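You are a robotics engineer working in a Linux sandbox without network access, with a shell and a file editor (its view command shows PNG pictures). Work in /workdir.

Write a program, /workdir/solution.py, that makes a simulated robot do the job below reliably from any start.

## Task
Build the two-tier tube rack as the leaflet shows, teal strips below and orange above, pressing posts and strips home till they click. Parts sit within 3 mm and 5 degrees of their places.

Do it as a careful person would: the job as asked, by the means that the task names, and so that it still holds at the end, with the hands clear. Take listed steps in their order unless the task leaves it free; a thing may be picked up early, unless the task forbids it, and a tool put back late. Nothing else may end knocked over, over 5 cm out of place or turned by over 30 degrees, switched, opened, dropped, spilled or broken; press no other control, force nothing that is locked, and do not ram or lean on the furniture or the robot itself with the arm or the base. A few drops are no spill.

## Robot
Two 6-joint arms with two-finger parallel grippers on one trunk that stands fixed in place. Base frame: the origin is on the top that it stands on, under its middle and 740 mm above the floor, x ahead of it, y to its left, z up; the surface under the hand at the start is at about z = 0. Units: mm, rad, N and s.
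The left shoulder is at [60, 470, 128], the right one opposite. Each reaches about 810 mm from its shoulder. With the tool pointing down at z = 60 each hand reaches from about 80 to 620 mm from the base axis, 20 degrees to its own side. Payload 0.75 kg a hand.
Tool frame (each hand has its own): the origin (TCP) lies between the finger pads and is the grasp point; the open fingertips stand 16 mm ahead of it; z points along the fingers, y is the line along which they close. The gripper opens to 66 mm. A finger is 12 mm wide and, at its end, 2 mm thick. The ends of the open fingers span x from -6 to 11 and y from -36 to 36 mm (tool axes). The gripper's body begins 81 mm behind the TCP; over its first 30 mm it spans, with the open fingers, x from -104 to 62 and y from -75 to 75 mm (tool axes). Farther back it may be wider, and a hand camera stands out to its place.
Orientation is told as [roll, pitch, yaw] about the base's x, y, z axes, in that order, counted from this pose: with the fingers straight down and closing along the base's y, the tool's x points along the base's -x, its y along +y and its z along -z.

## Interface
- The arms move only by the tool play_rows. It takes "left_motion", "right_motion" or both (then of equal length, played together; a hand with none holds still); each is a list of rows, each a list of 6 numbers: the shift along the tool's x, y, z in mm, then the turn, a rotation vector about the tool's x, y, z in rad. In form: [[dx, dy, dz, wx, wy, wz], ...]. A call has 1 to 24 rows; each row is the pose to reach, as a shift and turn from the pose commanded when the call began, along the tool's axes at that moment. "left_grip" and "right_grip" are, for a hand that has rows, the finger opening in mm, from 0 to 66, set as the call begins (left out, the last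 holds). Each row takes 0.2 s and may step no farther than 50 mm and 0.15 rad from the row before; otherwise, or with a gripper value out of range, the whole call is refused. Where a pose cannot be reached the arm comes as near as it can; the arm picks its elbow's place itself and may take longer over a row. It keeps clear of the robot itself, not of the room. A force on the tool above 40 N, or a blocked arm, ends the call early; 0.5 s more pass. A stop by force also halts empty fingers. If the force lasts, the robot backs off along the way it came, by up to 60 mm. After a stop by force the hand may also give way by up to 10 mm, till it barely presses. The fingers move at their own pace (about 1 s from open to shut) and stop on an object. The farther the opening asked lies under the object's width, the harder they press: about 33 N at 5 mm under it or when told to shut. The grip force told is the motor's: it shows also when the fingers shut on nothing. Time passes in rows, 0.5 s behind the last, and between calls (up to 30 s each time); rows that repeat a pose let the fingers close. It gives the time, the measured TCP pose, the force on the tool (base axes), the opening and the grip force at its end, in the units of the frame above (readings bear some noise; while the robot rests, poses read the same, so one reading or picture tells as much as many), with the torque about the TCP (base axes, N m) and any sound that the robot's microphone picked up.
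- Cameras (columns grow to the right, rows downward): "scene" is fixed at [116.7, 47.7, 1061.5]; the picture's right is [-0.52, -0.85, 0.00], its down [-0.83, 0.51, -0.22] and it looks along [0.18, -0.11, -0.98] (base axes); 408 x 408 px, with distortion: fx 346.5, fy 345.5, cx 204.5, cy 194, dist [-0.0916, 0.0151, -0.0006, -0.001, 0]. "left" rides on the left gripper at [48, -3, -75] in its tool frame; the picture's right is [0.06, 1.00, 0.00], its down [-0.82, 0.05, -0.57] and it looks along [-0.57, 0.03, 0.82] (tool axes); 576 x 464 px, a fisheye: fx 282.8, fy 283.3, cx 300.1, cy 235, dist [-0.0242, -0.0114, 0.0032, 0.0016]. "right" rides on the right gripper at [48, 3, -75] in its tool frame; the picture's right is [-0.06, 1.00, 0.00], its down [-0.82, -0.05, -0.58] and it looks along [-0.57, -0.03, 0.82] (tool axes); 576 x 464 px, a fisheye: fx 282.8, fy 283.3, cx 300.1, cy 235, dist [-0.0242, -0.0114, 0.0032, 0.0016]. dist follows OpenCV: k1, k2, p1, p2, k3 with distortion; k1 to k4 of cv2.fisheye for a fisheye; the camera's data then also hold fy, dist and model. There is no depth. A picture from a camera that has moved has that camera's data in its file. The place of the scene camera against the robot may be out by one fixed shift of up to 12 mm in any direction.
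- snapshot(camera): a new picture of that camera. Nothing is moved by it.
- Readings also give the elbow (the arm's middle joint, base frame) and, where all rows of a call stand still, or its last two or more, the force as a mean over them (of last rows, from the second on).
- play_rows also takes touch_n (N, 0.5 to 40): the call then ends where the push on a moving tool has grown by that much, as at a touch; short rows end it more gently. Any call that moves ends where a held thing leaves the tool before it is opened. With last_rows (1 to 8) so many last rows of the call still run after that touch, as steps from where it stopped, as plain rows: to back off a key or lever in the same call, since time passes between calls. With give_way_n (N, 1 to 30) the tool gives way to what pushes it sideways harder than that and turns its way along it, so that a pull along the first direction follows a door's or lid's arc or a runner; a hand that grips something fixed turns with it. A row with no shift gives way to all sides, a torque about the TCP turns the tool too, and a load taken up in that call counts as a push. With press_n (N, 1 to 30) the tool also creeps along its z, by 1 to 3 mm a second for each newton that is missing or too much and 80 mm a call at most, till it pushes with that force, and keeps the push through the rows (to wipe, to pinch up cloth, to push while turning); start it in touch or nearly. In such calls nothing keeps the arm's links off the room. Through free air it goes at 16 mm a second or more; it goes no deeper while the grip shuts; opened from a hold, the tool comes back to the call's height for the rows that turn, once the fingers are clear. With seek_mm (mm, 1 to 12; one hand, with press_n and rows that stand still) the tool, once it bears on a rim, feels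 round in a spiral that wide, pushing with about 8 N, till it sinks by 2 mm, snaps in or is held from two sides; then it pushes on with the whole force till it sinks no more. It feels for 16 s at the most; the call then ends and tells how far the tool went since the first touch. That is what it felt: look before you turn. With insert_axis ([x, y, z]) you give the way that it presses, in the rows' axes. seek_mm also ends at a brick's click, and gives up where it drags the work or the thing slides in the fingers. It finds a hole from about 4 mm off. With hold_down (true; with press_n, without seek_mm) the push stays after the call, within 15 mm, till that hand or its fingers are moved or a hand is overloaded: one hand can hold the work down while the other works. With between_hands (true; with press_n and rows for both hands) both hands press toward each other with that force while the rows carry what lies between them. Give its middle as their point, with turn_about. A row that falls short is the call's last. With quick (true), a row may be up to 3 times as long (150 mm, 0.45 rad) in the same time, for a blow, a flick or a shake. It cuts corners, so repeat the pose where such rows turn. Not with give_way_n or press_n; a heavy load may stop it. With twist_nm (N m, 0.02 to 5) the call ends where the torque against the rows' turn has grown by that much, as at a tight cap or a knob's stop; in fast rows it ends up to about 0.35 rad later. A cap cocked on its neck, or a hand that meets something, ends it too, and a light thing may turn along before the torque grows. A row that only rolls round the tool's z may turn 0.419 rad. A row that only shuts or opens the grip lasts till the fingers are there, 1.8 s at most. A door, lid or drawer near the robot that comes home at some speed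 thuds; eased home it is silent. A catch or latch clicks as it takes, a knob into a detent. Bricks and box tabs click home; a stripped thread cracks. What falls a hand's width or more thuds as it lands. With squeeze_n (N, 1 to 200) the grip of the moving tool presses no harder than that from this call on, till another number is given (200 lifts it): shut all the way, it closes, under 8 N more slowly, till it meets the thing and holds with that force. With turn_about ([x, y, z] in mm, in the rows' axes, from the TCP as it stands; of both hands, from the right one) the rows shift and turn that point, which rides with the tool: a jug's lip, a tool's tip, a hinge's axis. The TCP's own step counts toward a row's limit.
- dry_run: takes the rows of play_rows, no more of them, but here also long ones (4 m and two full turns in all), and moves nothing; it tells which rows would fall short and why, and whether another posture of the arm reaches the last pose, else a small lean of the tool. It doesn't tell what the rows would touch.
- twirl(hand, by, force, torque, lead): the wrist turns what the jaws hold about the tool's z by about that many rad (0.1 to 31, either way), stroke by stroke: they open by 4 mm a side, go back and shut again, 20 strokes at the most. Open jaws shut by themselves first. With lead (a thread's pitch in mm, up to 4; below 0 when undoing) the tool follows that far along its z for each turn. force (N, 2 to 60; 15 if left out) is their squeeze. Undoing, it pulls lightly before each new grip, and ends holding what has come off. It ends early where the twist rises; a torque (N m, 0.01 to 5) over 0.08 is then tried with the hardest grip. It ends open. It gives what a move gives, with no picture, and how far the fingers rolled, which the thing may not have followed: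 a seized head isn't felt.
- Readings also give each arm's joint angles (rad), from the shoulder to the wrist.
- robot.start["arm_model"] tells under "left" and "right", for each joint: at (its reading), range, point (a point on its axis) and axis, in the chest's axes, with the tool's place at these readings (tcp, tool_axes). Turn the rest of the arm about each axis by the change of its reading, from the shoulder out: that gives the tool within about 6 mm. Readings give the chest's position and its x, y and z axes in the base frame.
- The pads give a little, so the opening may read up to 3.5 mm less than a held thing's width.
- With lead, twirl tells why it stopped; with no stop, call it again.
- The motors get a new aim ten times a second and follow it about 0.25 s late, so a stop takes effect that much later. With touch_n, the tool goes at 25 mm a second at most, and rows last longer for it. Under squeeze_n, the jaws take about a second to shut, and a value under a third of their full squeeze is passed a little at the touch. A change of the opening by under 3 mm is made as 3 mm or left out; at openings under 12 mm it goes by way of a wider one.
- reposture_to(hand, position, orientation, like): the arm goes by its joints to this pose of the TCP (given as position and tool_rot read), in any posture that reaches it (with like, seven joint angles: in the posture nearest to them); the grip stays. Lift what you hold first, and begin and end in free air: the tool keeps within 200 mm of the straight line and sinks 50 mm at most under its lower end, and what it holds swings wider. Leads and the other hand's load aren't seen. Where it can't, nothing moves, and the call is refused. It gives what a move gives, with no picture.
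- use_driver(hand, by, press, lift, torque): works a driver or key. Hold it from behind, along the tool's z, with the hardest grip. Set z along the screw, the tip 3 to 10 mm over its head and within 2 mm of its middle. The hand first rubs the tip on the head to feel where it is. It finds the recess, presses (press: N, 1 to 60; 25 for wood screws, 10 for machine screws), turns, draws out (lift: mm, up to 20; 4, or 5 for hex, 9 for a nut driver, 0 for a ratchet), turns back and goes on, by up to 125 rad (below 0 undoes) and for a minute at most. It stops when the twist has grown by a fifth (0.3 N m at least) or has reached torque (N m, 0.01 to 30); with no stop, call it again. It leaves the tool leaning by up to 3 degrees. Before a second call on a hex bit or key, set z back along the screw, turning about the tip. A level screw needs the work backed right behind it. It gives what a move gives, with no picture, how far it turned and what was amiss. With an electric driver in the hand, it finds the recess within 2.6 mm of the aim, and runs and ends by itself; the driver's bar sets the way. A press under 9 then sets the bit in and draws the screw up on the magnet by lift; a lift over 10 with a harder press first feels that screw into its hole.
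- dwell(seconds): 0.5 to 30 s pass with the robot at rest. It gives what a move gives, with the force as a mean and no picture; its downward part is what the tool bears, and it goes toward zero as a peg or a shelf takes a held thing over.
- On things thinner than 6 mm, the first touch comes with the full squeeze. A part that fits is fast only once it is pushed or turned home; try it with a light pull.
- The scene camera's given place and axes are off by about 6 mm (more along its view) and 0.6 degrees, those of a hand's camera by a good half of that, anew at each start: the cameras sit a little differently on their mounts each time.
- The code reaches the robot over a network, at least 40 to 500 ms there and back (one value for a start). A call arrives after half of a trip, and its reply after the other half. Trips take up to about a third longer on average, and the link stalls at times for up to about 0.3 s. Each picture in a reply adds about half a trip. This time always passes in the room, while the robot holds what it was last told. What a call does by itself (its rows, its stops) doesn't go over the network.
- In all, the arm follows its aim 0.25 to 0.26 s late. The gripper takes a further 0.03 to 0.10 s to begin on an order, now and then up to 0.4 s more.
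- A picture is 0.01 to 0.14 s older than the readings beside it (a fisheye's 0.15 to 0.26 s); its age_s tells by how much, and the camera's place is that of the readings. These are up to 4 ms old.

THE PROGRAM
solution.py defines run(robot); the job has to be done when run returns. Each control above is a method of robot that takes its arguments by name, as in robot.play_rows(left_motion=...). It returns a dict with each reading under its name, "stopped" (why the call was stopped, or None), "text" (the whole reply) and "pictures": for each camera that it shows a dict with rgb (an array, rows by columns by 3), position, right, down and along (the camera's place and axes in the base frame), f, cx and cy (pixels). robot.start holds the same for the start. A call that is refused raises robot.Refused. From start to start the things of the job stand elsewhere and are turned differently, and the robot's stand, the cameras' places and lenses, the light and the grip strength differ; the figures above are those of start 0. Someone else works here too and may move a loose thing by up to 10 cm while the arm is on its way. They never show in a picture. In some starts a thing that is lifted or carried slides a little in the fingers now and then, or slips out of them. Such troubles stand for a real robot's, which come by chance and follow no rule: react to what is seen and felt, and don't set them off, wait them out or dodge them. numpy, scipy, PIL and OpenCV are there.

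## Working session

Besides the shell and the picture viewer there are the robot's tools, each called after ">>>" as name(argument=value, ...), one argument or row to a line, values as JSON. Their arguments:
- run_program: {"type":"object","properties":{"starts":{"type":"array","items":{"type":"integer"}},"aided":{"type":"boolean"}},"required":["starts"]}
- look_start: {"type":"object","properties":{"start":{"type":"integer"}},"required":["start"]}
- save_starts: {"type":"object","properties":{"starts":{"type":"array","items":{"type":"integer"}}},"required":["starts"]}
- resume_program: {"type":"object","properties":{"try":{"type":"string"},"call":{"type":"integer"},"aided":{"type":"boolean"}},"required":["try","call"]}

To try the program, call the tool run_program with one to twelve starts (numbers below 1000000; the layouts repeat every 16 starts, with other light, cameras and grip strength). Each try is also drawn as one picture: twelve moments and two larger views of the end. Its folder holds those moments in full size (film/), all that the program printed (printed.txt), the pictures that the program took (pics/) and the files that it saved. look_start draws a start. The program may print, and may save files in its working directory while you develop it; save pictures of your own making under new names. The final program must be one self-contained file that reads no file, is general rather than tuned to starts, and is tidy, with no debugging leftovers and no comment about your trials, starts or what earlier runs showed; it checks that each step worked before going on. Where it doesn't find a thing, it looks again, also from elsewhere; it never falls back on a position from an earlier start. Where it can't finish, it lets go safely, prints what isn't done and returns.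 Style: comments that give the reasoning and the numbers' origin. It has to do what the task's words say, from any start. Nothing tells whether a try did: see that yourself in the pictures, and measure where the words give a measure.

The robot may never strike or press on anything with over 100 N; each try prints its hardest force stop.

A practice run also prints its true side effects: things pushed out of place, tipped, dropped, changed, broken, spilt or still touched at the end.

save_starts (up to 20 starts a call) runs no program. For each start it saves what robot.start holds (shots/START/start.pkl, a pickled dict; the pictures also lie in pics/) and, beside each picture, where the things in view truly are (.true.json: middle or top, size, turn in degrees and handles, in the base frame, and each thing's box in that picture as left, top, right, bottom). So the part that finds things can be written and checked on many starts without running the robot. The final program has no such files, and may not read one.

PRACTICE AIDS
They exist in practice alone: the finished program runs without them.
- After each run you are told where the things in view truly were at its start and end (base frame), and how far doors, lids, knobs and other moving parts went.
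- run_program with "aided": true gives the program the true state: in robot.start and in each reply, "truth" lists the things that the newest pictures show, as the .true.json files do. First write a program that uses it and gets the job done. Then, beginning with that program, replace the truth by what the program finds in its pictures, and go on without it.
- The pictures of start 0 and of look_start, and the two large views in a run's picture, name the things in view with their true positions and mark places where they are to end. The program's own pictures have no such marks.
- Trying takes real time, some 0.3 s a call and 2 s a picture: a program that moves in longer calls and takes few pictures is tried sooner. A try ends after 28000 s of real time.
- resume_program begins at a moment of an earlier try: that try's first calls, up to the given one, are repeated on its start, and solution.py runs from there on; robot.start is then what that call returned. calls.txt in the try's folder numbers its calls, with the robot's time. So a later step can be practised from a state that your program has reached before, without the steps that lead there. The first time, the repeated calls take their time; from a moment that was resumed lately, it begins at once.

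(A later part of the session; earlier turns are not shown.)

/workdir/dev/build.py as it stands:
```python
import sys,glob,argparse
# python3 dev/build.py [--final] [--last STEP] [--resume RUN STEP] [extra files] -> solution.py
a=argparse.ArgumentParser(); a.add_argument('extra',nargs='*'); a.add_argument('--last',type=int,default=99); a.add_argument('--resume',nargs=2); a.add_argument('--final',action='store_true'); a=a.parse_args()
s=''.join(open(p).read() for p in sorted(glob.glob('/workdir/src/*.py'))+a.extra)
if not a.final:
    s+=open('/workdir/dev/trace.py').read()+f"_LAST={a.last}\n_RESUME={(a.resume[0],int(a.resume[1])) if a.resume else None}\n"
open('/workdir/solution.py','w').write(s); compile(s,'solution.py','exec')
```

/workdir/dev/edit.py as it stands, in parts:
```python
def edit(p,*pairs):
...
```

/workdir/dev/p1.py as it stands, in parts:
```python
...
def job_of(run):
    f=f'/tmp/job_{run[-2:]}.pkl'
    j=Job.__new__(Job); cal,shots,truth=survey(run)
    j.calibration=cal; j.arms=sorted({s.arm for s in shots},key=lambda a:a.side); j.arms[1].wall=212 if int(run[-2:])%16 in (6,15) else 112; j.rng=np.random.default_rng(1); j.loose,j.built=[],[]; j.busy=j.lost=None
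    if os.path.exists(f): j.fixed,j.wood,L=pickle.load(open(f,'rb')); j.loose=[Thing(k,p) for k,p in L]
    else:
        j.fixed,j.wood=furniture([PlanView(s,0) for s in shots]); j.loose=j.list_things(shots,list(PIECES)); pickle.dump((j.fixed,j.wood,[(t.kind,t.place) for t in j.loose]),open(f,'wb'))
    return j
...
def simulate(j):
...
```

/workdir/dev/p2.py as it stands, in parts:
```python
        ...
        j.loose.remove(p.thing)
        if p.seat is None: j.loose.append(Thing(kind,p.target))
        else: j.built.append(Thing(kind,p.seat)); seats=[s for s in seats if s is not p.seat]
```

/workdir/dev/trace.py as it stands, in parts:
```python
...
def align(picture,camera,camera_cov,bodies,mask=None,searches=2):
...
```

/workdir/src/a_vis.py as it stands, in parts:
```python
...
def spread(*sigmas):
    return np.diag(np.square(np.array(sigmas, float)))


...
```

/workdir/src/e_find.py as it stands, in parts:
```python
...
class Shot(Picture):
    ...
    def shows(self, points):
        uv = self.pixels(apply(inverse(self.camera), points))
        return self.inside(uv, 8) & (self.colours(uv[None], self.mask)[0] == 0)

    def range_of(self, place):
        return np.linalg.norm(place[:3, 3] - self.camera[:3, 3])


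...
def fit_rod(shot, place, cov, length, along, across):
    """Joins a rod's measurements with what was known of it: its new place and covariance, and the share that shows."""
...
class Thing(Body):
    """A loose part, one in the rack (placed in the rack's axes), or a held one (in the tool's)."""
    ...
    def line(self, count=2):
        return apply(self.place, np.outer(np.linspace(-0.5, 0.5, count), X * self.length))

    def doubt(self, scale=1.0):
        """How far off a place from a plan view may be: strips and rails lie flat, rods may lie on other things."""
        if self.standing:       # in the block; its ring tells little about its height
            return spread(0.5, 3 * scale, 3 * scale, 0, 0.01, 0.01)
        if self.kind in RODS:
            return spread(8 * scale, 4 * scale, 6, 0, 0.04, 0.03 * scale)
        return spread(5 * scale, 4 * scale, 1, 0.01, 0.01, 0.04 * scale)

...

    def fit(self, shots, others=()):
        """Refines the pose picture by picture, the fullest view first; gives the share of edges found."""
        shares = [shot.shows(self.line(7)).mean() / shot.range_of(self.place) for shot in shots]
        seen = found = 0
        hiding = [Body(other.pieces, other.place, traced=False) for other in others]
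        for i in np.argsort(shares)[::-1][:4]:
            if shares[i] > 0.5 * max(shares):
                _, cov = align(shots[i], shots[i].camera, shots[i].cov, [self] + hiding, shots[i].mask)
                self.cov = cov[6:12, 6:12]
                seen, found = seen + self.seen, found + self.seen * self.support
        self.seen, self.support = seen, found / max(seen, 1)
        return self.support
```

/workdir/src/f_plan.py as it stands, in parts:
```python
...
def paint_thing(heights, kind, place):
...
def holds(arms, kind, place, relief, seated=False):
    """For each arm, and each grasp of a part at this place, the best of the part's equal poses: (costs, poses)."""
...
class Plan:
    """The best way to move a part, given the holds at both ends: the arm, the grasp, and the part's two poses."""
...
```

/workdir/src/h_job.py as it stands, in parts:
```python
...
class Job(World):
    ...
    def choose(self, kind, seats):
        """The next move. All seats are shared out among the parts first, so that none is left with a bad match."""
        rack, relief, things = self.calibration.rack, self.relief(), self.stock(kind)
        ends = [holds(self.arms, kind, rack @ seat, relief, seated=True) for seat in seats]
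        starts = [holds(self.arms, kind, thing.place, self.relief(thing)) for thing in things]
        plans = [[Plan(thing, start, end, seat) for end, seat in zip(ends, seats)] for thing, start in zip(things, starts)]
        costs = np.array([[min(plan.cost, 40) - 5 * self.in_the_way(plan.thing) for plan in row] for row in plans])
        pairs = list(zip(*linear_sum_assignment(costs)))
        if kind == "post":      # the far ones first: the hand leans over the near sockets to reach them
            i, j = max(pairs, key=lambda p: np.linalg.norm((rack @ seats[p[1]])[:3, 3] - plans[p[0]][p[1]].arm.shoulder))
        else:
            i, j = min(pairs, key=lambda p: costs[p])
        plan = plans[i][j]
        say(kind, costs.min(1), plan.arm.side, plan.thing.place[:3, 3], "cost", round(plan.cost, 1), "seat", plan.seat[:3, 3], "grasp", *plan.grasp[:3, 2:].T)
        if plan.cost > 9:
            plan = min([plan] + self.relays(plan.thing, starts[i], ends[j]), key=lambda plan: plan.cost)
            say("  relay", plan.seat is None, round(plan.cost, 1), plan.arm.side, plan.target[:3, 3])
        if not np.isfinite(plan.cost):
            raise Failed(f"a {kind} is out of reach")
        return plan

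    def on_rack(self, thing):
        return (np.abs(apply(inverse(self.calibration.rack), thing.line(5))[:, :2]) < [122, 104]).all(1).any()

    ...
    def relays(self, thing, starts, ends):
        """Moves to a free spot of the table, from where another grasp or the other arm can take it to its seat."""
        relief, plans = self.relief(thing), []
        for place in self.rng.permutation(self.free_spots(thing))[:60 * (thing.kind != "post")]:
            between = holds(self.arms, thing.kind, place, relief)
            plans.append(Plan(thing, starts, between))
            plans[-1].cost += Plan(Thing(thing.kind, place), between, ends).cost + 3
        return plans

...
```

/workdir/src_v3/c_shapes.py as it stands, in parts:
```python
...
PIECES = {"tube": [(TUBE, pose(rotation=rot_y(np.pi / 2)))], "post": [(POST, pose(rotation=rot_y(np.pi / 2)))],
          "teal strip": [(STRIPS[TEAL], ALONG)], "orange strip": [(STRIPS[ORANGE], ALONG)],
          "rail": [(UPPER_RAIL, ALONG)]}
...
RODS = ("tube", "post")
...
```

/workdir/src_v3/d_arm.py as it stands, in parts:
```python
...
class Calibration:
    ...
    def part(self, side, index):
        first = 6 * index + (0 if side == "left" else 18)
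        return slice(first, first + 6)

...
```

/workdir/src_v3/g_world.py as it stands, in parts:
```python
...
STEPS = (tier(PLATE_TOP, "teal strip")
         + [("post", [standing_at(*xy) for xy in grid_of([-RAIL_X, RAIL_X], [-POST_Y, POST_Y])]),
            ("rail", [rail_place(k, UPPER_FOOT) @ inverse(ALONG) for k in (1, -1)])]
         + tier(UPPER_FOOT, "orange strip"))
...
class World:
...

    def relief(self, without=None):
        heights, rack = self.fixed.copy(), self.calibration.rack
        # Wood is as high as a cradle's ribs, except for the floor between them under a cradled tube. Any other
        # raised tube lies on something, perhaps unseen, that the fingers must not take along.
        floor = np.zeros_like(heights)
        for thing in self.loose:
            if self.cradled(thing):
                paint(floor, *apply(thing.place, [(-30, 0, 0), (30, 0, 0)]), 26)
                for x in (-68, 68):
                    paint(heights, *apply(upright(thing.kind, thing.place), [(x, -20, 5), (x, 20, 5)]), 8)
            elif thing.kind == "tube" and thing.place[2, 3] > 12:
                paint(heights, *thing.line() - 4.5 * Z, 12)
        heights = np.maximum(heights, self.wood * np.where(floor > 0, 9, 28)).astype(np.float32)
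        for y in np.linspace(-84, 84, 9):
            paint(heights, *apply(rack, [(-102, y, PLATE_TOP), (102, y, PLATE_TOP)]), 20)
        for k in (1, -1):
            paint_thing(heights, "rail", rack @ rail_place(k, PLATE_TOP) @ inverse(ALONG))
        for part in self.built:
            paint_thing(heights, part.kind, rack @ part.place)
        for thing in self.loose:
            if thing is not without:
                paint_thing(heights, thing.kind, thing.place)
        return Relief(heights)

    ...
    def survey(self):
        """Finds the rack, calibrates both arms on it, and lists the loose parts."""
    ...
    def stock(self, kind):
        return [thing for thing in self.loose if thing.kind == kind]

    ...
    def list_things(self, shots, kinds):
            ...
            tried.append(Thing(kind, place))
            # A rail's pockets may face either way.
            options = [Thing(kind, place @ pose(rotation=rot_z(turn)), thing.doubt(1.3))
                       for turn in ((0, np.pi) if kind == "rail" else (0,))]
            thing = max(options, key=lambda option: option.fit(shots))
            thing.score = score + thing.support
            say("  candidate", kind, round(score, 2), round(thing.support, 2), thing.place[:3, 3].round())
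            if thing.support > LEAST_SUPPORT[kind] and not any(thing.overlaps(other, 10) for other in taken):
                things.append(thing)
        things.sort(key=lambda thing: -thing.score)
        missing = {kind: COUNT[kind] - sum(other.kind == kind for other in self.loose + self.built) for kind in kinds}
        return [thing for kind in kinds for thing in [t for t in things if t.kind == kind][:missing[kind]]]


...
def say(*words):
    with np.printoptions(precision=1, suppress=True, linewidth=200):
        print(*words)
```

View /workdir/pics/m.png

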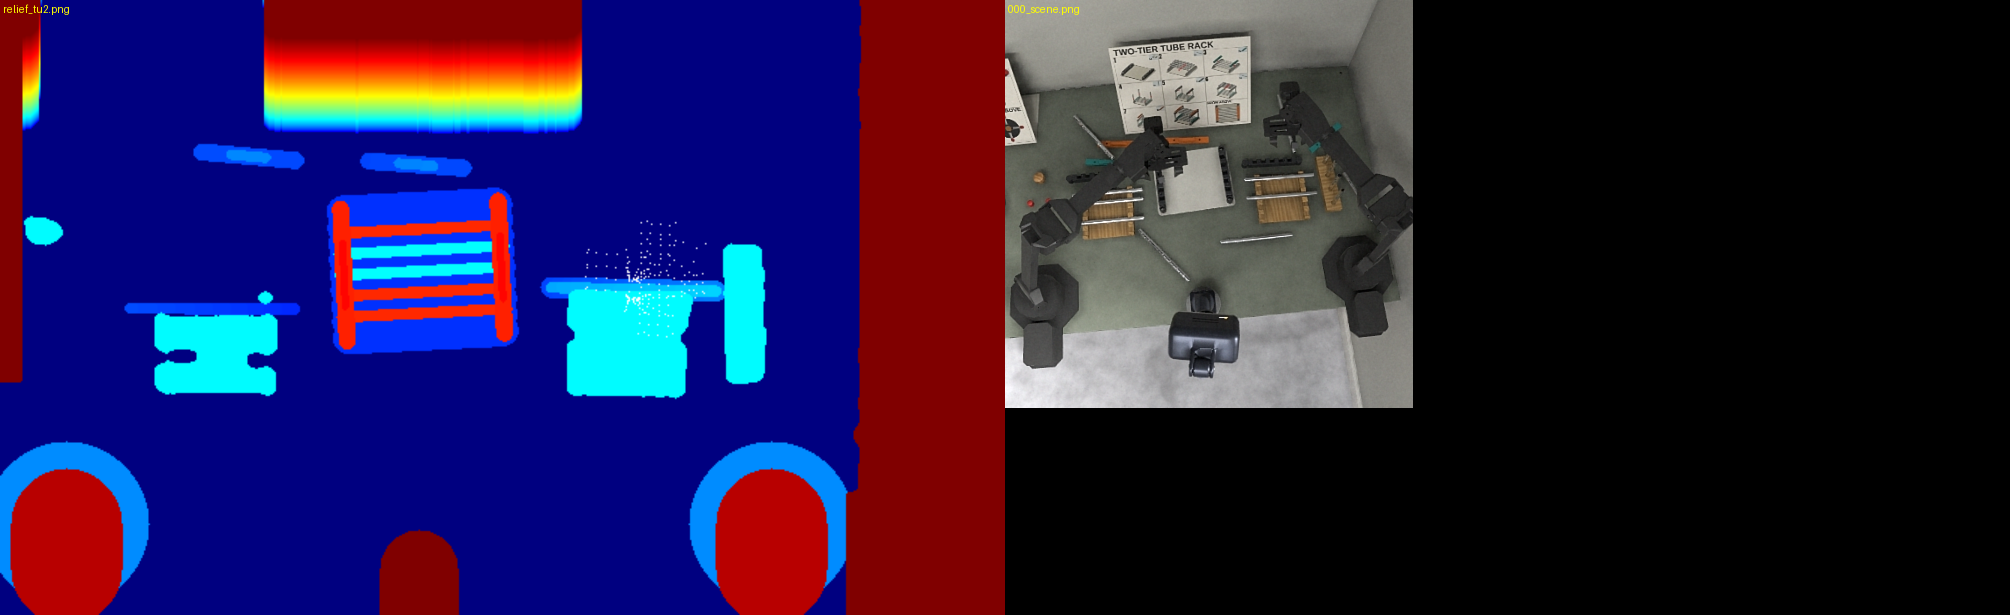

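```bash
cd /workdir; cat > /tmp/e3.py <<'E'
exec(open('/workdir/dev/edit.py').read())
s=open('/workdir/src/c_shapes.py').read() if False else None
edit('e_find.py',
(("    def fit(self, shots, others=()):",None), '''    def best_shots(self, shots):
        """Up to four pictures that show the most of it from the closest."""
        shares = [shot.shows(self.line(7)).mean() / shot.range_of(self.place) for shot in shots]
        return [shots[i] for i in np.argsort(shares)[::-1][:4] if shares[i] > 0.5 * max(shares)]

    def fit(self, shots):
        """Refines the pose picture by picture; gives the share of its edges that were found."""
        seen = found = 0
        for shot in self.best_shots(shots):
            self.cov = align(shot, shot.camera, shot.cov, [self], shot.mask)[1][6:12, 6:12]
            seen, found = seen + self.seen, found + self.seen * self.support
        self.seen, self.support = seen, found / max(seen, 1)
        return self.support

    def trace(self, shots):
        """A lying rod's flanks mirror the table, so its ends tell its height better than its edges do."""
        self.cov = self.doubt(1.5)
        for shot in self.best_shots(shots):
            self.place, self.cov, _ = fit_rod(shot, self.place, self.cov + spread(1.5, 1.5, 1, 0, 0.005, 0.005), self.length, 25, 10)
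'''),
("return spread(8 * scale, 4 * scale, 6, 0, 0.04, 0.03 * scale)","return spread(8 * scale, 4 * scale, 5 * scale, 0, 0.035 * scale, 0.03 * scale)"))
edit('g_world.py',
("""                things.append(thing)
""","""                things.append(thing)
                if kind in RODS and not thing.standing:
                    thing.trace(shots)
"""),
("    def relief(self, without=None):\n","    def relief(self, without=None, finished=False):\n        \"\"\"All that stands on the table, but for one thing; if `finished`, with the whole rack built.\"\"\"\n"),
("""        for part in self.built:
            paint_thing(heights, part.kind, rack @ part.place)
""","""        for part in [Thing(kind, seat) for kind, seats in STEPS for seat in seats] if finished else self.built:
            paint_thing(heights, part.kind, rack @ part.place)
"""))
edit('h_job.py',
("""        rack, relief, things = self.calibration.rack, self.relief(), self.stock(kind)
""","""        if kind == "post" and (plan := self.clearing()):
            return plan
        rack, relief, things = self.calibration.rack, self.relief(), self.stock(kind)
"""),
("    def on_rack(self, thing):", '''    def clearing(self):
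        """A move for a part that lies so close to the rack that the hand would have no room once the rack is tall."""
        for kind, seats in STEPS[3:]:
            ends = holds(self.arms, kind, self.calibration.rack @ seats[0], self.relief(), seated=True)
            for thing in self.stock(kind):
                now, later = (holds(self.arms, kind, thing.place, self.relief(thing, finished)) for finished in (False, True))
                limit = min(Plan(thing, later, ends).cost, 40)
                if limit > Plan(thing, now, ends).cost + 6:
                    plans = [plan for plan in self.relays(thing, now, ends) if plan.cost < limit]
                    say("  clearing", kind, thing.place[:3, 3], round(limit, 1), [round(plan.cost) for plan in plans][:3])
                    if plans:
                        return min(plans, key=lambda plan: plan.cost)

    def on_rack(self, thing):'''),
("        relief, plans = self.relief(thing), []\n","        relief, plans = self.relief(thing, finished=True), []\n"),
)
E
python3 /tmp/e3.py; cat dev/cache.py | head -30; cat > dev/s1.py <<'E'
import sys; A=sys.argv[1:]; sys.argv=sys.argv[:1]
exec(open('/workdir/dev/p1.py').read())
for n in A:
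    f=f'/tmp/job_{n}.pkl'
    if os.path.exists(f): os.remove(f)
    j=job_of('runs/009_start'+n); cal,shots,truth=survey('runs/009_start'+n)
    base=[t for t in truth if 'base' in t['name']][0]; off=np.r_[cal.rack[:2,3]-base['centre'][:2],0]; E=[]
    for t in j.stock('tube'):
        tr=min([x for x in truth if 'tube' in x['name']],key=lambda x:np.linalg.norm(x['centre']+off-t.place[:3,3])); d=t.place[:3,3]-off-tr['centre']
        E.append([np.hypot(*d[:2]),d[2]])
    E=np.array(E); print(int(n)%16,[len(j.stock(k)) for k in PIECES],'xy',E[:,0].max().round(),'z',E[:,1].round().astype(int),flush=True)
    print('    ',simulate(j),flush=True)
E
export OMP_NUM_THREADS=1 OPENBLAS_NUM_THREADS=1; ls runs | grep 009 | tr '\n' ' '; (python3 dev/s1.py 32 17 18 19 20 21 22 > /tmp/s1a 2>&1 &  python3 dev/s1.py 25 26 29 30 31 > /tmp/s1b 2>&1; wait); cat /tmp/s1a /tmp/s1b
```

```text
__name__='x'; exec(open('/workdir/dev/t_base.py').read())
import os
def white_of(cal,V,side):
    W=[]
    for a,p,q in V:
        if a.side!=side: continue
        g=np.stack(np.meshgrid(np.linspace(-70,70,8),np.linspace(-80,80,8),[6.]),-1).reshape(1,-1,3)
        uv=p.pixels(apply(inverse(a.true_pose(q)@a.mount)@cal.rack,g)); ok=p.inside(uv)&(p.colours(uv,p.mask)==0); c=np.log(p.colours(uv)[ok]+8)
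        W+=list(c[c.max(1)<5.5])
    W=np.array(W); return np.median(W[:,[0,2]]-W[:,[1]],0)
def survey(run):
    cal,arms,V,truth=calibrate(run,False); out=[]
    W={s:white_of(cal,V,s) for s in SIGN}
    for a,p,q in V:
        cal.travelled(a.side,2000)
        a.white=W[a.side]; p.locate(); out.append(p)
    return cal,out,truth
009_start17 009_start18 009_start19 009_start20 009_start21 009_start22 009_start25 009_start26 009_start29 009_start30 009_start31 009_start32 0 [10, 4, 2, 2, 2] xy 183.0 z [0 1 2 1 2 2 2 1 2 9]
     tu:r0 l0 r3 l3 l3 | te:r2 r4 | po:l23/10R r3/54 r1/18 r0/18 r0/10 | ra:l0 r7 | tu:l1 r1 r0 r4 MISSING | or:l0 r10R r4
1 [10, 4, 2, 2, 2] xy 9.0 z [1 0 0 1 0 2 3 2 2 3]
     tu:l0 l1 r3 l3 l3 | te:l0 r0 | po:r4/54 r1/39 r0/10 r0/10 | ra:l0 r0 | tu:l1 l2 r3 r4 r7 | or:r0 l2
2 [10, 4, 2, 2, 2] xy 4.0 z [2 2 2 1 2 3 1 0 2 0]
     tu:r0 r3 l5 l3 l3 | te:r0 l0 | po:r3/54 r1/39 r0/10 r0/10 | ra:l0 r0 | tu:l1 r1 l3 l4 r4 | or:l0 r0
3 [10, 4, 2, 2, 2] xy 5.0 z [-1  3  0  0  4  2 -1  1  3  1]
     tu:l0 r1 l1 l3 r3 | te:r0 l1 | po:r3/54 r1/39 r0/10 r0/10 | ra:r0 l0 | tu:r1 l2 r3 r3 l4 | or:r0 l0
4 [10, 4, 2, 2, 2] xy 7.0 z [3 0 2 0 2 6 1 1 6 3]
     tu:r0 l2 l3 r4 r3 | te:r0 l0 | po:r2/46 r0/18 r0/10 r0/10 | ra:r0 l0 | tu:r1 l1 l2 l4 r5 | or:l0 r0
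5 [10, 4, 2, 2, 2] xy 3.0 z [1 2 0 6 1 1 3 1 4 2]
     tu:l1 l3 r0 l6 r3 | te:r0 l1 | po:r3/54 r1/39 r0/10 r0/10 | ra:r0 l0 | tu:r1 r1 l2 r3 l4 | or:r0 l0
6 [10, 4, 2, 2, 2] xy 3.0 z [2 2 1 3 1 2 3 9 2 0]
     tu:r0 l4 r1 r3 r3 | te:l1 r8R r0 | po:l1/39 r0/10 r0/10 r0/10 | ra:r0 l2 | tu:r1 l2 r2 r4 l5 | or:l2 r3
9 [10, 4, 2, 2, 2] xy 7.0 z [-1  1  0  0  0  0  0  2  2  1]
     tu:l0 r0 r1 r3 r3 | te:l2 r2 | po:r0/18 l0/10 r0/10 r0/10 | ra:l0 r2 | tu:l1 l2 l4 l4 r7 | or:r0 l4
10 [10, 4, 2, 2, 2] xy 3.0 z [ 2  1  2  2  2 -1  0  0 -1  3]
     tu:l1 r3 l1 r3 r3 | te:r0 l0 | po:r5/20R r1/39 r0/18 r0/10 r0/10 | ra:l0 MISSING | tu:r1 l1 r3 l3 l3 | or:r0 l1
13 [10, 4, 2, 2, 2] xy 5.0 z [3 2 1 1 2 2 2 2 2 3]
     tu:r0 l2 l4 r4 r3 | te:l0 r2 | po:r2/46 r0/18 r0/18 r0/10 | ra:l0 r7R r3 | tu:r1 l2 l3 l4 r4 | or:l1 r5
14 [10, 4, 2, 2, 2] xy 3.0 z [2 5 1 0 1 1 2 0 2 3]
     tu:l0 l4 r1 r3 r3 | te:r0 l0 | po:r6/40R r3/54 r1/39 r0/10 r0/10 | ra:r0 l0 | tu:l1 l1 r3 r4 l5 | or:l0 MISSING
15 [10, 4, 2, 2, 2] xy 8.0 z [ 2 10  0 -1  2  1  0  4  1  1]
     tu:r2 l4 l1 r3 r3 | te:r0 l2 | po:r1/39 r0/10 r0/10 r0/10 | ra:l0 r0 | tu:r1 r1 l4 l5 r8 | or:r0 l1
```

```bash
cd /workdir; sed -i 's/j.loose.append(Thing(kind,p.target))/j.loose.append(Thing(p.thing.kind,p.target))/' dev/p1.py dev/p2.py; python3 dev/build.py; cat > dev/sum.sh <<'E'
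# dev/sum.sh RUNNUMBER : setbacks of each try
for d in /workdir/runs/$1_start*; do echo "== ${d##*_start} $(tail -1 $d/printed.txt | cut -c1-120)"; grep -E "SETBACK|#STOP|FAILED|CRASH|relay True|clearing|SLID|end cpu" $d/debug.txt | grep -v "SETBACK stopped" | sed 's/load SLID.*/SLID/' | cut -c1-100 | awk '{k=$2" "$3" "$4" "$5" "$6" "$7" "$8; if(k==p){n++; next} if(n)print "   (+"n")"; n=0; p=k; print}' | head -${2:-14}; done
E
```

```text
(no output)
```

>>> run_program(
  starts=[48,50,53,54,57,61,62,63,49,51,52,58],
  aided=true,
)

```text
start 48: the program ran to its end; ended at 1225 s after 907 calls; force stops 0; side effects: none; picture: runs/019_start48/film.png
truly, at the start (base frame, mm): white rack base middle [405.0, -16.0, 20.0], turned 175.0 degrees; long bright tube middle [161.0, 139.0, 6.0], turned -90.0 degrees; long bright tube middle [580.0, 317.0, 20.0], turned 147.0 degrees; long bright tube middle [313.0, 252.0, 22.0], turned -89.0 degrees; long bright tube middle [344.0, 252.0, 22.0], turned -89.0 degrees; long bright tube middle [375.0, 253.0, 22.0], turned -89.0 degrees; long bright tube middle [254.0, -261.0, 22.0], turned -92.0 degrees; long bright tube middle [285.0, -262.0, 22.0], turned -92.0 degrees; long bright tube middle [316.0, -263.0, 22.0], turned -92.0 degrees; long bright tube middle [585.0, -353.0, 6.0], turned -84.0 degrees; long bright tube middle [151.0, -215.0, 6.0], turned -97.0 degrees; black side rail middle [431.0, 222.0, 17.0], turned 3.0 degrees; black side rail middle [430.0, -260.0, 17.0], turned 0.0 degrees; short bright post middle [256.0, -415.0, 71.0], turned 91.0 degrees; short bright post middle [302.0, -415.0, 71.0], turned 91.0 degrees; short bright post middle [347.0, -414.0, 71.0], turned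 91.0 degrees
truly, at the end (base frame, mm): white rack base middle [409.0, -14.0, 20.0], turned 177.0 degrees; long bright tube middle [413.0, 42.0, 24.0], turned -3.0 degrees; long bright tube middle [580.0, 394.0, 6.0], turned 179.0 degrees; long bright tube middle [313.0, 252.0, 22.0], turned -89.0 degrees; long bright tube middle [344.0, 252.0, 22.0], turned -89.0 degrees; long bright tube middle [375.0, 253.0, 22.0], turned -89.0 degrees; long bright tube middle [160.0, 80.0, 6.0], turned 0.0 degrees; long bright tube middle [158.0, -78.0, 6.0], turned -136.0 degrees; long bright tube middle [540.0, -444.0, 6.0], turned -45.0 degrees; long bright tube middle [391.0, -73.0, 26.0], turned 171.0 degrees; long bright tube middle [410.0, -13.0, 24.0], turned 177.0 degrees; black side rail middle [431.0, 222.0, 17.0], turned 3.0 degrees; black side rail middle [430.0, -260.0, 17.0], turned 0.0 degrees; short bright post middle [256.0, -415.0, 71.0], turned 91.0 degrees; short bright post middle [302.0, -415.0, 71.0], turned 91.0 degrees; short bright post middle [347.0, -414.0, 71.0], turned 91.0 degrees
Not done: a tube could not be put in (a tube does not go in). Not built in: 8 x tube, 4 x post, 2 x teal strip, 2 x orange strip, 2 x rail.

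start 50: the program ran to its end; ended at 806 s after 436 calls; force stops 0; side effects: none; picture: runs/019_start50/film.png
truly, at the start (base frame, mm): white rack base middle [420.0, 5.0, 20.0], turned -93.0 degrees; long bright tube middle [229.0, 233.0, 22.0], turned -88.0 degrees; long bright tube middle [166.0, 128.0, 6.0], turned 93.0 degrees; long bright tube middle [318.0, 327.0, 21.0], turned -85.0 degrees; long bright tube middle [257.0, 306.0, 22.0], turned 92.0 degrees; long bright tube middle [513.0, 319.0, 6.0], turned 92.0 degrees; long bright tube middle [61.0, -233.0, 10.0], turned 164.0 degrees; long bright tube middle [193.0, -249.0, 22.0], turned -85.0 degrees; long bright tube middle [217.0, -7.0, 6.0], turned -90.0 degrees; long bright tube middle [255.0, -243.0, 22.0], turned -85.0 degrees; long bright tube middle [531.0, -268.0, 19.0], turned -93.0 degrees; black side rail middle [421.0, 264.0, 17.0], turned 6.0 degrees; black side rail middle [413.0, -251.0, 17.0], turned 10.0 degrees; short bright post middle [327.0, -415.0, 71.0], turned 52.0 degrees; short bright post middle [364.0, -443.0, 71.0], turned 52.0 degrees; short bright post middle [400.0, -472.0, 71.0], turned 52.0 degrees
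truly, at the end (base frame, mm): white rack base middle [419.0, 3.0, 20.0], turned -93.0 degrees; long bright tube middle [227.0, 232.0, 22.0], turned -88.0 degrees; long bright tube middle [166.0, 128.0, 6.0], turned 93.0 degrees; long bright tube middle [419.0, 2.0, 24.0], turned -93.0 degrees; long bright tube middle [255.0, 305.0, 22.0], turned 92.0 degrees; long bright tube middle [475.0, 2.0, 24.0], turned 87.0 degrees; long bright tube middle [363.0, 5.0, 24.0], turned -93.0 degrees; long bright tube middle [193.0, -249.0, 22.0], turned -85.0 degrees; long bright tube middle [391.0, 4.0, 24.0], turned 87.0 degrees; long bright tube middle [255.0, -243.0, 22.0], turned -85.0 degrees; long bright tube middle [447.0, 3.0, 24.0], turned 87.0 degrees; black side rail middle [421.0, 264.0, 17.0], turned 6.0 degrees; black side rail middle [413.0, -251.0, 17.0], turned 10.0 degrees; short bright post middle [327.0, -415.0, 71.0], turned 52.0 degrees; short bright post middle [364.0, -443.0, 71.0], turned 52.0 degrees; short bright post middle [400.0, -472.0, 71.0], turned 52.0 degrees
Not done: a teal strip could not be put in (the fingers did not close on the part). Not built in: 5 x tube, 4 x post, 1 x teal strip, 2 x orange strip, 2 x rail.

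start 53: the program ran to its end; ended at 1283 s after 805 calls; force stops 1, the hardest at 43 N; side effects: none; picture: runs/019_start53/film.png
truly, at the start (base frame, mm): white rack base middle [366.0, 17.0, 20.0], turned -89.0 degrees; long bright tube middle [211.0, 281.0, 6.0], turned 93.0 degrees; long bright tube middle [288.0, 276.0, 22.0], turned -94.0 degrees; long bright tube middle [319.0, 274.0, 22.0], turned -94.0 degrees; long bright tube middle [173.0, 287.0, 6.0], turned -94.0 degrees; long bright tube middle [523.0, 333.0, 18.0], turned 93.0 degrees; long bright tube middle [491.0, -295.0, 6.0], turned 85.0 degrees; long bright tube middle [284.0, -245.0, 22.0], turned -87.0 degrees; long bright tube middle [152.0, -101.0, 6.0], turned -116.0 degrees; long bright tube middle [220.0, -360.0, 6.0], turned -94.0 degrees; long bright tube middle [377.0, -240.0, 22.0], turned -87.0 degrees; black side rail middle [439.0, 262.0, 17.0], turned -3.0 degrees; black side rail middle [436.0, -264.0, 17.0], turned -2.0 degrees; short bright post middle [287.0, -414.0, 71.0], turned 79.0 degrees; short bright post middle [332.0, -422.0, 71.0], turned 79.0 degrees; short bright post middle [377.0, -431.0, 71.0], turned 79.0 degrees
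truly, at the end (base frame, mm): white rack base middle [366.0, 17.0, 20.0], turned -89.0 degrees; long bright tube middle [367.0, 16.0, 136.0], turned 91.0 degrees; long bright tube middle [395.0, 16.0, 137.0], turned -89.0 degrees; long bright tube middle [422.0, 17.0, 136.0], turned -89.0 degrees; long bright tube middle [366.0, 16.0, 24.0], turned -89.0 degrees; long bright tube middle [394.0, 17.0, 24.0], turned -89.0 degrees; long bright tube middle [338.0, 16.0, 24.0], turned -89.0 degrees; long bright tube middle [311.0, 17.0, 136.0], turned 91.0 degrees; long bright tube middle [310.0, 17.0, 24.0], turned -89.0 degrees; long bright tube middle [422.0, 19.0, 24.0], turned 91.0 degrees; long bright tube middle [339.0, 17.0, 136.0], turned -89.0 degrees; black side rail middle [365.0, 122.0, 135.0], turned -89.0 degrees; black side rail middle [368.0, -88.0, 135.0], turned 91.0 degrees; short bright post middle [451.0, 124.0, 71.0], turned -130.0 degrees; short bright post middle [277.0, 121.0, 71.0], turned 74.0 degrees; short bright post middle [281.0, -89.0, 71.0], turned -42.0 degrees
The rack is built.

start 54: the program ran to its end; ended at 708 s after 429 calls; force stops 0; side effects: tr block tipped; tr post0 is still touched; tr post1 is still touched; tr post2 is still touched; picture: runs/019_start54/film.png
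truly, at the start (base frame, mm): white rack base middle [390.0, -97.0, 20.0], turned -95.0 degrees; long bright tube middle [248.0, 170.0, 22.0], turned -90.0 degrees; long bright tube middle [194.0, 189.0, 6.0], turned 103.0 degrees; long bright tube middle [310.0, 170.0, 22.0], turned -90.0 degrees; long bright tube middle [341.0, 170.0, 22.0], turned -90.0 degrees; long bright tube middle [516.0, 258.0, 6.0], turned 92.0 degrees; long bright tube middle [153.0, -97.0, 6.0], turned 123.0 degrees; long bright tube middle [470.0, -566.0, 11.0], turned -97.0 degrees; long bright tube middle [263.0, -357.0, 22.0], turned -86.0 degrees; long bright tube middle [111.0, -294.0, 6.0], turned 37.0 degrees; long bright tube middle [519.0, -476.0, 6.0], turned 87.0 degrees; black side rail middle [428.0, 210.0, 17.0], turned -2.0 degrees; black side rail middle [396.0, -386.0, 17.0], turned 8.0 degrees; short bright post middle [220.0, -540.0, 71.0], turned 91.0 degrees; short bright post middle [266.0, -539.0, 71.0], turned 91.0 degrees; short bright post middle [311.0, -538.0, 71.0], turned 91.0 degrees
truly, at the end (base frame, mm): white rack base middle [390.0, -97.0, 20.0], turned -95.0 degrees; long bright tube middle [248.0, 170.0, 22.0], turned -90.0 degrees; long bright tube middle [194.0, 189.0, 6.0], turned 103.0 degrees; long bright tube middle [310.0, 170.0, 22.0], turned -90.0 degrees; long bright tube middle [341.0, 170.0, 22.0], turned -90.0 degrees; long bright tube middle [516.0, 258.0, 6.0], turned 92.0 degrees; long bright tube middle [335.0, -91.0, 24.0], turned 85.0 degrees; long bright tube middle [417.0, -100.0, 24.0], turned -95.0 degrees; long bright tube middle [390.0, -96.0, 24.0], turned -95.0 degrees; long bright tube middle [446.0, -100.0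, 24.0], turned -95.0 degrees; long bright tube middle [362.0, -93.0, 24.0], turned 85.0 degrees; black side rail middle [428.0, 210.0, 17.0], turned -2.0 degrees; black side rail middle [396.0, -386.0, 17.0], turned 8.0 degrees; short bright post middle [195.0, -451.0, 75.0], turned -176.0 degrees; short bright post middle [195.0, -400.0, 70.0], turned -131.0 degrees; short bright post middle [188.0, -365.0, 57.0], turned -178.0 degrees
Not done: a post could not be put in (a post is no longer where it was). Not built in: 5 x tube, 4 x post, 2 x orange strip, 2 x rail.

start 57: the program ran to its end; ended at 1036 s after 690 calls; force stops 0; side effects: none; picture: runs/019_start57/film.png
truly, at the start (base frame, mm): white rack base middle [351.0, -16.0, 20.0], turned 177.0 degrees; long bright tube middle [248.0, 270.0, 22.0], turned -90.0 degrees; long bright tube middle [501.0, 226.0, 6.0], turned -88.0 degrees; long bright tube middle [310.0, 270.0, 22.0], turned -90.0 degrees; long bright tube middle [423.0, 284.0, 6.0], turned 96.0 degrees; long bright tube middle [372.0, 270.0, 22.0], turned -90.0 degrees; long bright tube middle [161.0, -185.0, 6.0], turned 95.0 degrees; long bright tube middle [214.0, -303.0, 6.0], turned -92.0 degrees; long bright tube middle [310.0, -270.0, 22.0], turned -90.0 degrees; long bright tube middle [574.0, -346.0, 6.0], turned 122.0 degrees; long bright tube middle [372.0, -270.0, 22.0], turned -90.0 degrees; black side rail middle [172.0, 262.0, 17.0], turned -174.0 degrees; black side rail middle [434.0, -289.0, 17.0], turned 2.0 degrees; short bright post middle [293.0, -483.0, 71.0], turned 106.0 degrees; short bright post middle [337.0, -471.0, 71.0], turned 106.0 degrees; short bright post middle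 [382.0, -458.0, 71.0], turned 106.0 degrees
truly, at the end (base frame, mm): white rack base middle [352.0, -15.0, 20.0], turned 177.0 degrees; long bright tube middle [353.0, 12.0, 136.0], turned -3.0 degrees; long bright tube middle [354.0, 12.0, 24.0], turned -3.0 degrees; long bright tube middle [355.0, 40.0, 136.0], turned -3.0 degrees; long bright tube middle [352.0, -15.0, 24.0], turned -3.0 degrees; long bright tube middle [356.0, 40.0, 24.0], turned 177.0 degrees; long bright tube middle [349.0, -71.0, 24.0], turned -3.0 degrees; long bright tube middle [353.0, -16.0, 136.0], turned 177.0 degrees; long bright tube middle [350.0, -71.0, 136.0], turned 177.0 degrees; long bright tube middle [351.0, -43.0, 24.0], turned -3.0 degrees; long bright tube middle [349.0, -44.0, 136.0], turned 177.0 degrees; black side rail middle [247.0, -9.0, 135.0], turned -3.0 degrees; black side rail middle [457.0, -22.0, 135.0], turned 177.0 degrees; short bright post middle [242.0, -96.0, 71.0], turned -74.0 degrees; short bright post middle [452.0, -108.0, 71.0], turned -63.0 degrees; short bright post middle [252.0, 77.0, 71.0], turned -33.0 degrees
The rack is built.

start 61: the program ran to its end; ended at 1249 s after 1002 calls; force stops 0; side effects: none; picture: runs/019_start61/film.png
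truly, at the start (base frame, mm): white rack base middle [410.0, -35.0, 20.0], turned -179.0 degrees; long bright tube middle [98.0, 222.0, 10.0], turned -29.0 degrees; long bright tube middle [531.0, 344.0, 11.0], turned -59.0 degrees; long bright tube middle [242.0, 227.0, 22.0], turned -87.0 degrees; long bright tube middle [273.0, 228.0, 22.0], turned -87.0 degrees; long bright tube middle [304.0, 230.0, 22.0], turned -87.0 degrees; long bright tube middle [165.0, -300.0, 10.0], turned -169.0 degrees; long bright tube middle [198.0, -114.0, 6.0], turned -99.0 degrees; long bright tube middle [587.0, -399.0, 14.0], turned -176.0 degrees; long bright tube middle [348.0, -275.0, 22.0], turned -89.0 degrees; long bright tube middle [215.0, -456.0, 6.0], turned 91.0 degrees; black side rail middle [409.0, 220.0, 17.0], turned -8.0 degrees; black side rail middle [430.0, -260.0, 17.0], turned 0.0 degrees; short bright post middle [289.0, -448.0, 71.0], turned 62.0 degrees; short bright post middle [329.0, -470.0, 71.0], turned 62.0 degrees; short bright post middle [370.0, -492.0, 71.0], turned 62.0 degrees
truly, at the end (base frame, mm): white rack base middle [411.0, -34.0, 20.0], turned -179.0 degrees; long bright tube middle [411.0, 21.0, 24.0], turned 1.0 degrees; long bright tube middle [410.0, -6.0, 24.0], turned -179.0 degrees; long bright tube middle [412.0, -63.0, 136.0], turned -178.0 degrees; long bright tube middle [411.0, 21.0, 136.0], turned -179.0 degrees; long bright tube middle [412.0, -7.0, 136.0], turned 1.0 degrees; long bright tube middle [413.0, -90.0, 24.0], turned 1.0 degrees; long bright tube middle [411.0, -35.0, 24.0], turned 1.0 degrees; long bright tube middle [413.0, -63.0, 24.0], turned -179.0 degrees; long bright tube middle [413.0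, -91.0, 136.0], turned 2.0 degrees; long bright tube middle [413.0, -34.0, 136.0], turned -178.0 degrees; black side rail middle [517.0, -32.0, 135.0], turned -179.0 degrees; black side rail middle [307.0, -37.0, 135.0], turned 1.0 degrees; short bright post middle [514.0, 55.0, 71.0], turned -171.0 degrees; short bright post middle [309.0, -124.0, 71.0], turned -86.0 degrees; short bright post middle [304.0, 50.0, 71.0], turned 109.0 degrees
The rack is built.

start 62: the program ran to its end; ended at 1392 s after 855 calls; force stops 0; side effects: none; picture: runs/019_start62/film.png
truly, at the start (base frame, mm): white rack base middle [396.0, -1.0, 20.0], turned -87.0 degrees; long bright tube middle [579.0, 317.0, 13.0], turned -143.0 degrees; long bright tube middle [279.0, 270.0, 22.0], turned -90.0 degrees; long bright tube middle [161.0, 107.0, 6.0], turned 40.0 degrees; long bright tube middle [341.0, 270.0, 22.0], turned -90.0 degrees; long bright tube middle [372.0, 270.0, 22.0], turned -90.0 degrees; long bright tube middle [185.0, -179.0, 6.0], turned -89.0 degrees; long bright tube middle [270.0, -526.0, 6.0], turned 21.0 degrees; long bright tube middle [310.0, -273.0, 22.0], turned -91.0 degrees; long bright tube middle [569.0, -327.0, 6.0], turned 6.0 degrees; long bright tube middle [372.0, -274.0, 22.0], turned -91.0 degrees; black side rail middle [435.0, 305.0, 17.0], turned 1.0 degrees; black side rail middle [429.0, -259.0, 17.0], turned -2.0 degrees; short bright post middle [271.0, -429.0, 71.0], turned 91.0 degrees; short bright post middle [317.0, -428.0, 71.0], turned 91.0 degrees; short bright post middle [363.0, -427.0, 71.0], turned 91.0 degrees
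truly, at the end (base frame, mm): white rack base middle [397.0, -1.0, 20.0], turned -87.0 degrees; long bright tube middle [397.0, -2.0, 24.0], turned 93.0 degrees; long bright tube middle [341.0, -2.0, 136.0], turned -87.0 degrees; long bright tube middle [368.0, -1.0, 24.0], turned 93.0 degrees; long bright tube middle [453.0, 1.0, 24.0], turned 93.0 degrees; long bright tube middle [341.0, -3.0, 24.0], turned 93.0 degrees; long bright tube middle [424.0, 1.0, 24.0], turned 93.0 degrees; long bright tube middle [453.0, 3.0, 136.0], turned -87.0 degrees; long bright tube middle [369.0, -1.0, 136.0], turned -87.0 degrees; long bright tube middle [397.0, 1.0, 136.0], turned 93.0 degrees; long bright tube middle [425.0, 0.0, 136.0], turned -87.0 degrees; black side rail middle [392.0, 104.0, 135.0], turned -87.0 degrees; black side rail middle [402.0, -105.0, 135.0], turned 93.0 degrees; short bright post middle [489.0, -101.0, 71.0], turned 126.0 degrees; short bright post middle [315.0, -110.0, 71.0], turned 137.0 degrees; short bright post middle [304.0, 100.0, 71.0], turned -60.0 degrees
The rack is built.

start 63: the program ran to its end; ended at 1011 s after 733 calls; force stops 1, the hardest at 52 N; side effects: none; picture: runs/019_start63/film.png
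truly, at the start (base frame, mm): white rack base middle [363.0, -91.0, 20.0], turned -94.0 degrees; long bright tube middle [265.0, 191.0, 22.0], turned -94.0 degrees; long bright tube middle [296.0, 189.0, 22.0], turned -94.0 degrees; long bright tube middle [563.0, 90.0, 6.0], turned 94.0 degrees; long bright tube middle [192.0, 126.0, 6.0], turned -98.0 degrees; long bright tube middle [389.0, 183.0, 22.0], turned -94.0 degrees; long bright tube middle [228.0, -622.0, 6.0], turned -167.0 degrees; long bright tube middle [163.0, -221.0, 6.0], turned -57.0 degrees; long bright tube middle [336.0, -349.0, 22.0], turned -104.0 degrees; long bright tube middle [535.0, -169.0, 6.0], turned 88.0 degrees; long bright tube middle [619.0, -482.0, 18.0], turned -139.0 degrees; black side rail middle [487.0, 251.0, 17.0], turned 178.0 degrees; black side rail middle [467.0, -345.0, 17.0], turned -3.0 degrees; short bright post middle [208.0, -549.0, 71.0], turned 95.0 degrees; short bright post middle [254.0, -545.0, 71.0], turned 95.0 degrees; short bright post middle [300.0, -541.0, 71.0], turned 95.0 degrees
truly, at the end (base frame, mm): white rack base middle [363.0, -91.0, 20.0], turned -94.0 degrees; long bright tube middle [419.0, -94.0, 136.0], turned -94.0 degrees; long bright tube middle [364.0, -91.0, 137.0], turned 86.0 degrees; long bright tube middle [336.0, -88.0, 136.0], turned 86.0 degrees; long bright tube middle [364.0, -91.0, 24.0], turned 86.0 degrees; long bright tube middle [308.0, -86.0, 136.0], turned -94.0 degrees; long bright tube middle [391.0, -91.0, 136.0], turned 86.0 degrees; long bright tube middle [308.0, -86.0, 24.0], turned -94.0 degrees; long bright tube middle [336.0, -88.0, 24.0], turned -94.0 degrees; long bright tube middle [420.0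, -94.0, 24.0], turned 86.0 degrees; long bright tube middle [392.0, -92.0, 24.0], turned -94.0 degrees; black side rail middle [371.0, 14.0, 135.0], turned -94.0 degrees; black side rail middle [356.0, -195.0, 135.0], turned 86.0 degrees; short bright post middle [284.0, 20.0, 71.0], turned -167.0 degrees; short bright post middle [443.0, -201.0, 71.0], turned 180.0 degrees; short bright post middle [269.0, -189.0, 71.0], turned 166.0 degrees
The rack is built.

start 49: the program ran to its end; ended at 1100 s after 834 calls; force stops 0; side effects: none; picture: runs/019_start49/film.png
truly, at the start (base frame, mm): white rack base middle [401.0, 17.0, 20.0], turned -92.0 degrees; long bright tube middle [247.0, 319.0, 22.0], turned -90.0 degrees; long bright tube middle [278.0, 319.0, 22.0], turned -90.0 degrees; long bright tube middle [149.0, 206.0, 6.0], turned 113.0 degrees; long bright tube middle [340.0, 319.0, 22.0], turned -90.0 degrees; long bright tube middle [371.0, 319.0, 22.0], turned -90.0 degrees; long bright tube middle [157.0, -16.0, 6.0], turned -40.0 degrees; long bright tube middle [185.0, -384.0, 6.0], turned -84.0 degrees; long bright tube middle [259.0, -240.0, 6.0], turned 94.0 degrees; long bright tube middle [380.0, -278.0, 22.0], turned -85.0 degrees; long bright tube middle [411.0, -275.0, 22.0], turned -85.0 degrees; black side rail middle [430.0, 286.0, 17.0], turned 3.0 degrees; black side rail middle [610.0, -270.0, 17.0], turned -89.0 degrees; short bright post middle [299.0, -493.0, 71.0], turned 115.0 degrees; short bright post middle [340.0, -474.0, 71.0], turned 115.0 degrees; short bright post middle [382.0, -454.0, 71.0], turned 115.0 degrees
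truly, at the end (base frame, mm): white rack base middle [401.0, 16.0, 20.0], turned -92.0 degrees; long bright tube middle [456.0, 15.0, 136.0], turned 88.0 degrees; long bright tube middle [373.0, 17.0, 137.0], turned 88.0 degrees; long bright tube middle [428.0, 15.0, 24.0], turned 88.0 degrees; long bright tube middle [345.0, 17.0, 136.0], turned -92.0 degrees; long bright tube middle [401.0, 16.0, 136.0], turned -91.0 degrees; long bright tube middle [373.0, 16.0, 24.0], turned 88.0 degrees; long bright tube middle [457.0, 14.0, 24.0], turned 88.0 degrees; long bright tube middle [429.0, 15.0, 136.0], turned -92.0 degrees; long bright tube middle [344.0, 17.0, 24.0], turned 88.0 degrees; long bright tube middle [401.0, 17.0, 24.0], turned -92.0 degrees; black side rail middle [403.0, 121.0, 135.0], turned -92.0 degrees; black side rail middle [398.0, -88.0, 135.0], turned 88.0 degrees; short bright post middle [310.0, -86.0, 71.0], turned -5.0 degrees; short bright post middle [484.0, -91.0, 71.0], turned -53.0 degrees; short bright post middle [317.0, 124.0, 71.0], turned -25.0 degrees
The rack is built.

start 51: the program ran to its end; ended at 1181 s after 870 calls; force stops 0; side effects: none; picture: runs/019_start51/film.png
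truly, at the start (base frame, mm): white rack base middle [386.0, 9.0, 20.0], turned -87.0 degrees; long bright tube middle [252.0, 294.0, 22.0], turned -85.0 degrees; long bright tube middle [543.0, 161.0, 11.0], turned 101.0 degrees; long bright tube middle [314.0, 299.0, 22.0], turned -85.0 degrees; long bright tube middle [181.0, 180.0, 6.0], turned -77.0 degrees; long bright tube middle [375.0, 305.0, 22.0], turned -85.0 degrees; long bright tube middle [263.0, -244.0, 22.0], turned -102.0 degrees; long bright tube middle [293.0, -251.0, 22.0], turned -102.0 degrees; long bright tube middle [324.0, -257.0, 22.0], turned -102.0 degrees; long bright tube middle [486.0, -378.0, 6.0], turned -93.0 degrees; long bright tube middle [287.0, -499.0, 6.0], turned 169.0 degrees; black side rail middle [444.0, 280.0, 17.0], turned 0.0 degrees; black side rail middle [167.0, -238.0, 17.0], turned -17.0 degrees; short bright post middle [289.0, -408.0, 71.0], turned 90.0 degrees; short bright post middle [335.0, -407.0, 71.0], turned 90.0 degrees; short bright post middle [381.0, -407.0, 71.0], turned 90.0 degrees
truly, at the end (base frame, mm): white rack base middle [386.0, 10.0, 20.0], turned -87.0 degrees; long bright tube middle [443.0, 13.0, 136.0], turned 93.0 degrees; long bright tube middle [414.0, 12.0, 24.0], turned 93.0 degrees; long bright tube middle [415.0, 11.0, 136.0], turned -87.0 degrees; long bright tube middle [331.0, 6.0, 24.0], turned -87.0 degrees; long bright tube middle [358.0, 9.0, 136.0], turned 93.0 degrees; long bright tube middle [358.0, 10.0, 24.0], turned -87.0 degrees; long bright tube middle [331.0, 8.0, 136.0], turned 93.0 degrees; long bright tube middle [386.0, 11.0, 136.0], turned 93.0 degrees; long bright tube middle [386.0, 11.0, 24.0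], turned 93.0 degrees; long bright tube middle [443.0, 14.0, 24.0], turned -87.0 degrees; black side rail middle [381.0, 115.0, 135.0], turned -87.0 degrees; black side rail middle [392.0, -95.0, 135.0], turned 93.0 degrees; short bright post middle [294.0, 110.0, 71.0], turned 137.0 degrees; short bright post middle [305.0, -99.0, 71.0], turned 157.0 degrees; short bright post middle [479.0, -90.0, 71.0], turned 14.0 degrees
The rack is built.

start 52: the program ran to its end; ended at 1335 s after 862 calls; force stops 0; side effects: none; picture: runs/019_start52/film.png
truly, at the start (base frame, mm): white rack base middle [373.0, -13.0, 20.0], turned -87.0 degrees; long bright tube middle [126.0, 247.0, 6.0], turned 42.0 degrees; long bright tube middle [256.0, 292.0, 22.0], turned -110.0 degrees; long bright tube middle [285.0, 281.0, 22.0], turned -110.0 degrees; long bright tube middle [315.0, 271.0, 22.0], turned -110.0 degrees; long bright tube middle [526.0, 343.0, 14.0], turned 67.0 degrees; long bright tube middle [81.0, -200.0, 9.0], turned -43.0 degrees; long bright tube middle [166.0, -14.0, 6.0], turned 135.0 degrees; long bright tube middle [325.0, -519.0, 6.0], turned 7.0 degrees; long bright tube middle [262.0, -276.0, 22.0], turned -103.0 degrees; long bright tube middle [478.0, -288.0, 14.0], turned -180.0 degrees; black side rail middle [426.0, 308.0, 17.0], turned 2.0 degrees; black side rail middle [550.0, -463.0, 17.0], turned -146.0 degrees; short bright post middle [307.0, -426.0, 71.0], turned 85.0 degrees; short bright post middle [352.0, -430.0, 71.0], turned 85.0 degrees; short bright post middle [398.0, -434.0, 71.0], turned 85.0 degrees
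truly, at the end (base frame, mm): white rack base middle [374.0, -13.0, 20.0], turned -87.0 degrees; long bright tube middle [318.0, -16.0, 24.0], turned 93.0 degrees; long bright tube middle [347.0, -16.0, 136.0], turned 93.0 degrees; long bright tube middle [430.0, -9.0, 136.0], turned -87.0 degrees; long bright tube middle [318.0, -16.0, 136.0], turned 93.0 degrees; long bright tube middle [374.0, -13.0, 24.0], turned -87.0 degrees; long bright tube middle [430.0, -10.0, 24.0], turned 93.0 degrees; long bright tube middle [403.0, -12.0, 136.0], turned -87.0 degrees; long bright tube middle [374.0, -14.0, 136.0], turned 93.0 degrees; long bright tube middle [346.0, -15.0, 24.0], turned 93.0 degrees; black side rail middle [368.0, 91.0, 135.0], turned -87.0 degrees; black side rail middle [380.0, -118.0, 135.0], turned 93.0 degrees; short bright post middle [466.0, -113.0, 71.0], turned 134.0 degrees; short bright post middle [281.0, 87.0, 71.0], turned 1.0 degrees; short bright post middle [293.0, -123.0, 71.0], turned 145.0 degrees; teal locking strip middle [368.0, 91.0, 39.0], turned 93.0 degrees
The rack is built.

start 58: the program ran to its end; ended at 1391 s after 780 calls; force stops 0; side effects: none; picture: runs/019_start58/film.png
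truly, at the start (base frame, mm): white rack base middle [277.0, 22.0, 20.0], turned -1.0 degrees; long bright tube middle [206.0, 300.0, 22.0], turned -93.0 degrees; long bright tube middle [237.0, 299.0, 22.0], turned -93.0 degrees; long bright tube middle [268.0, 297.0, 22.0], turned -93.0 degrees; long bright tube middle [469.0, 249.0, 6.0], turned 87.0 degrees; long bright tube middle [330.0, 294.0, 22.0], turned -93.0 degrees; long bright tube middle [293.0, -272.0, 22.0], turned -100.0 degrees; long bright tube middle [212.0, -207.0, 6.0], turned 33.0 degrees; long bright tube middle [354.0, -283.0, 22.0], turned -100.0 degrees; long bright tube middle [574.0, -393.0, 12.0], turned 86.0 degrees; long bright tube middle [474.0, -410.0, 6.0], turned 90.0 degrees; black side rail middle [382.0, 306.0, 17.0], turned -3.0 degrees; black side rail middle [477.0, -3.0, 17.0], turned 153.0 degrees; short bright post middle [197.0, -466.0, 71.0], turned 86.0 degrees; short bright post middle [243.0, -469.0, 71.0], turned 86.0 degrees; short bright post middle [289.0, -471.0, 71.0], turned 86.0 degrees
truly, at the end (base frame, mm): white rack base middle [277.0, 22.0, 20.0], turned -1.0 degrees; long bright tube middle [276.0, 21.0, 136.0], turned -1.0 degrees; long bright tube middle [279.0, 49.0, 136.0], turned 179.0 degrees; long bright tube middle [279.0, 77.0, 136.0], turned 179.0 degrees; long bright tube middle [277.0, 49.0, 24.0], turned 179.0 degrees; long bright tube middle [279.0, 77.0, 24.0], turned -1.0 degrees; long bright tube middle [277.0, -6.0, 136.0], turned -1.0 degrees; long bright tube middle [278.0, 22.0, 24.0], turned -1.0 degrees; long bright tube middle [277.0, -34.0, 136.0], turned 179.0 degrees; long bright tube middle [277.0, -34.0, 24.0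], turned 179.0 degrees; long bright tube middle [277.0, -7.0, 24.0], turned -1.0 degrees; black side rail middle [382.0, 20.0, 135.0], turned 179.0 degrees; black side rail middle [172.0, 23.0, 135.0], turned -1.0 degrees; short bright post middle [381.0, -67.0, 71.0], turned -80.0 degrees; short bright post middle [171.0, -64.0, 71.0], turned 56.0 degrees; short bright post middle [173.0, 110.0, 71.0], turned 23.0 degrees
The rack is built.
```

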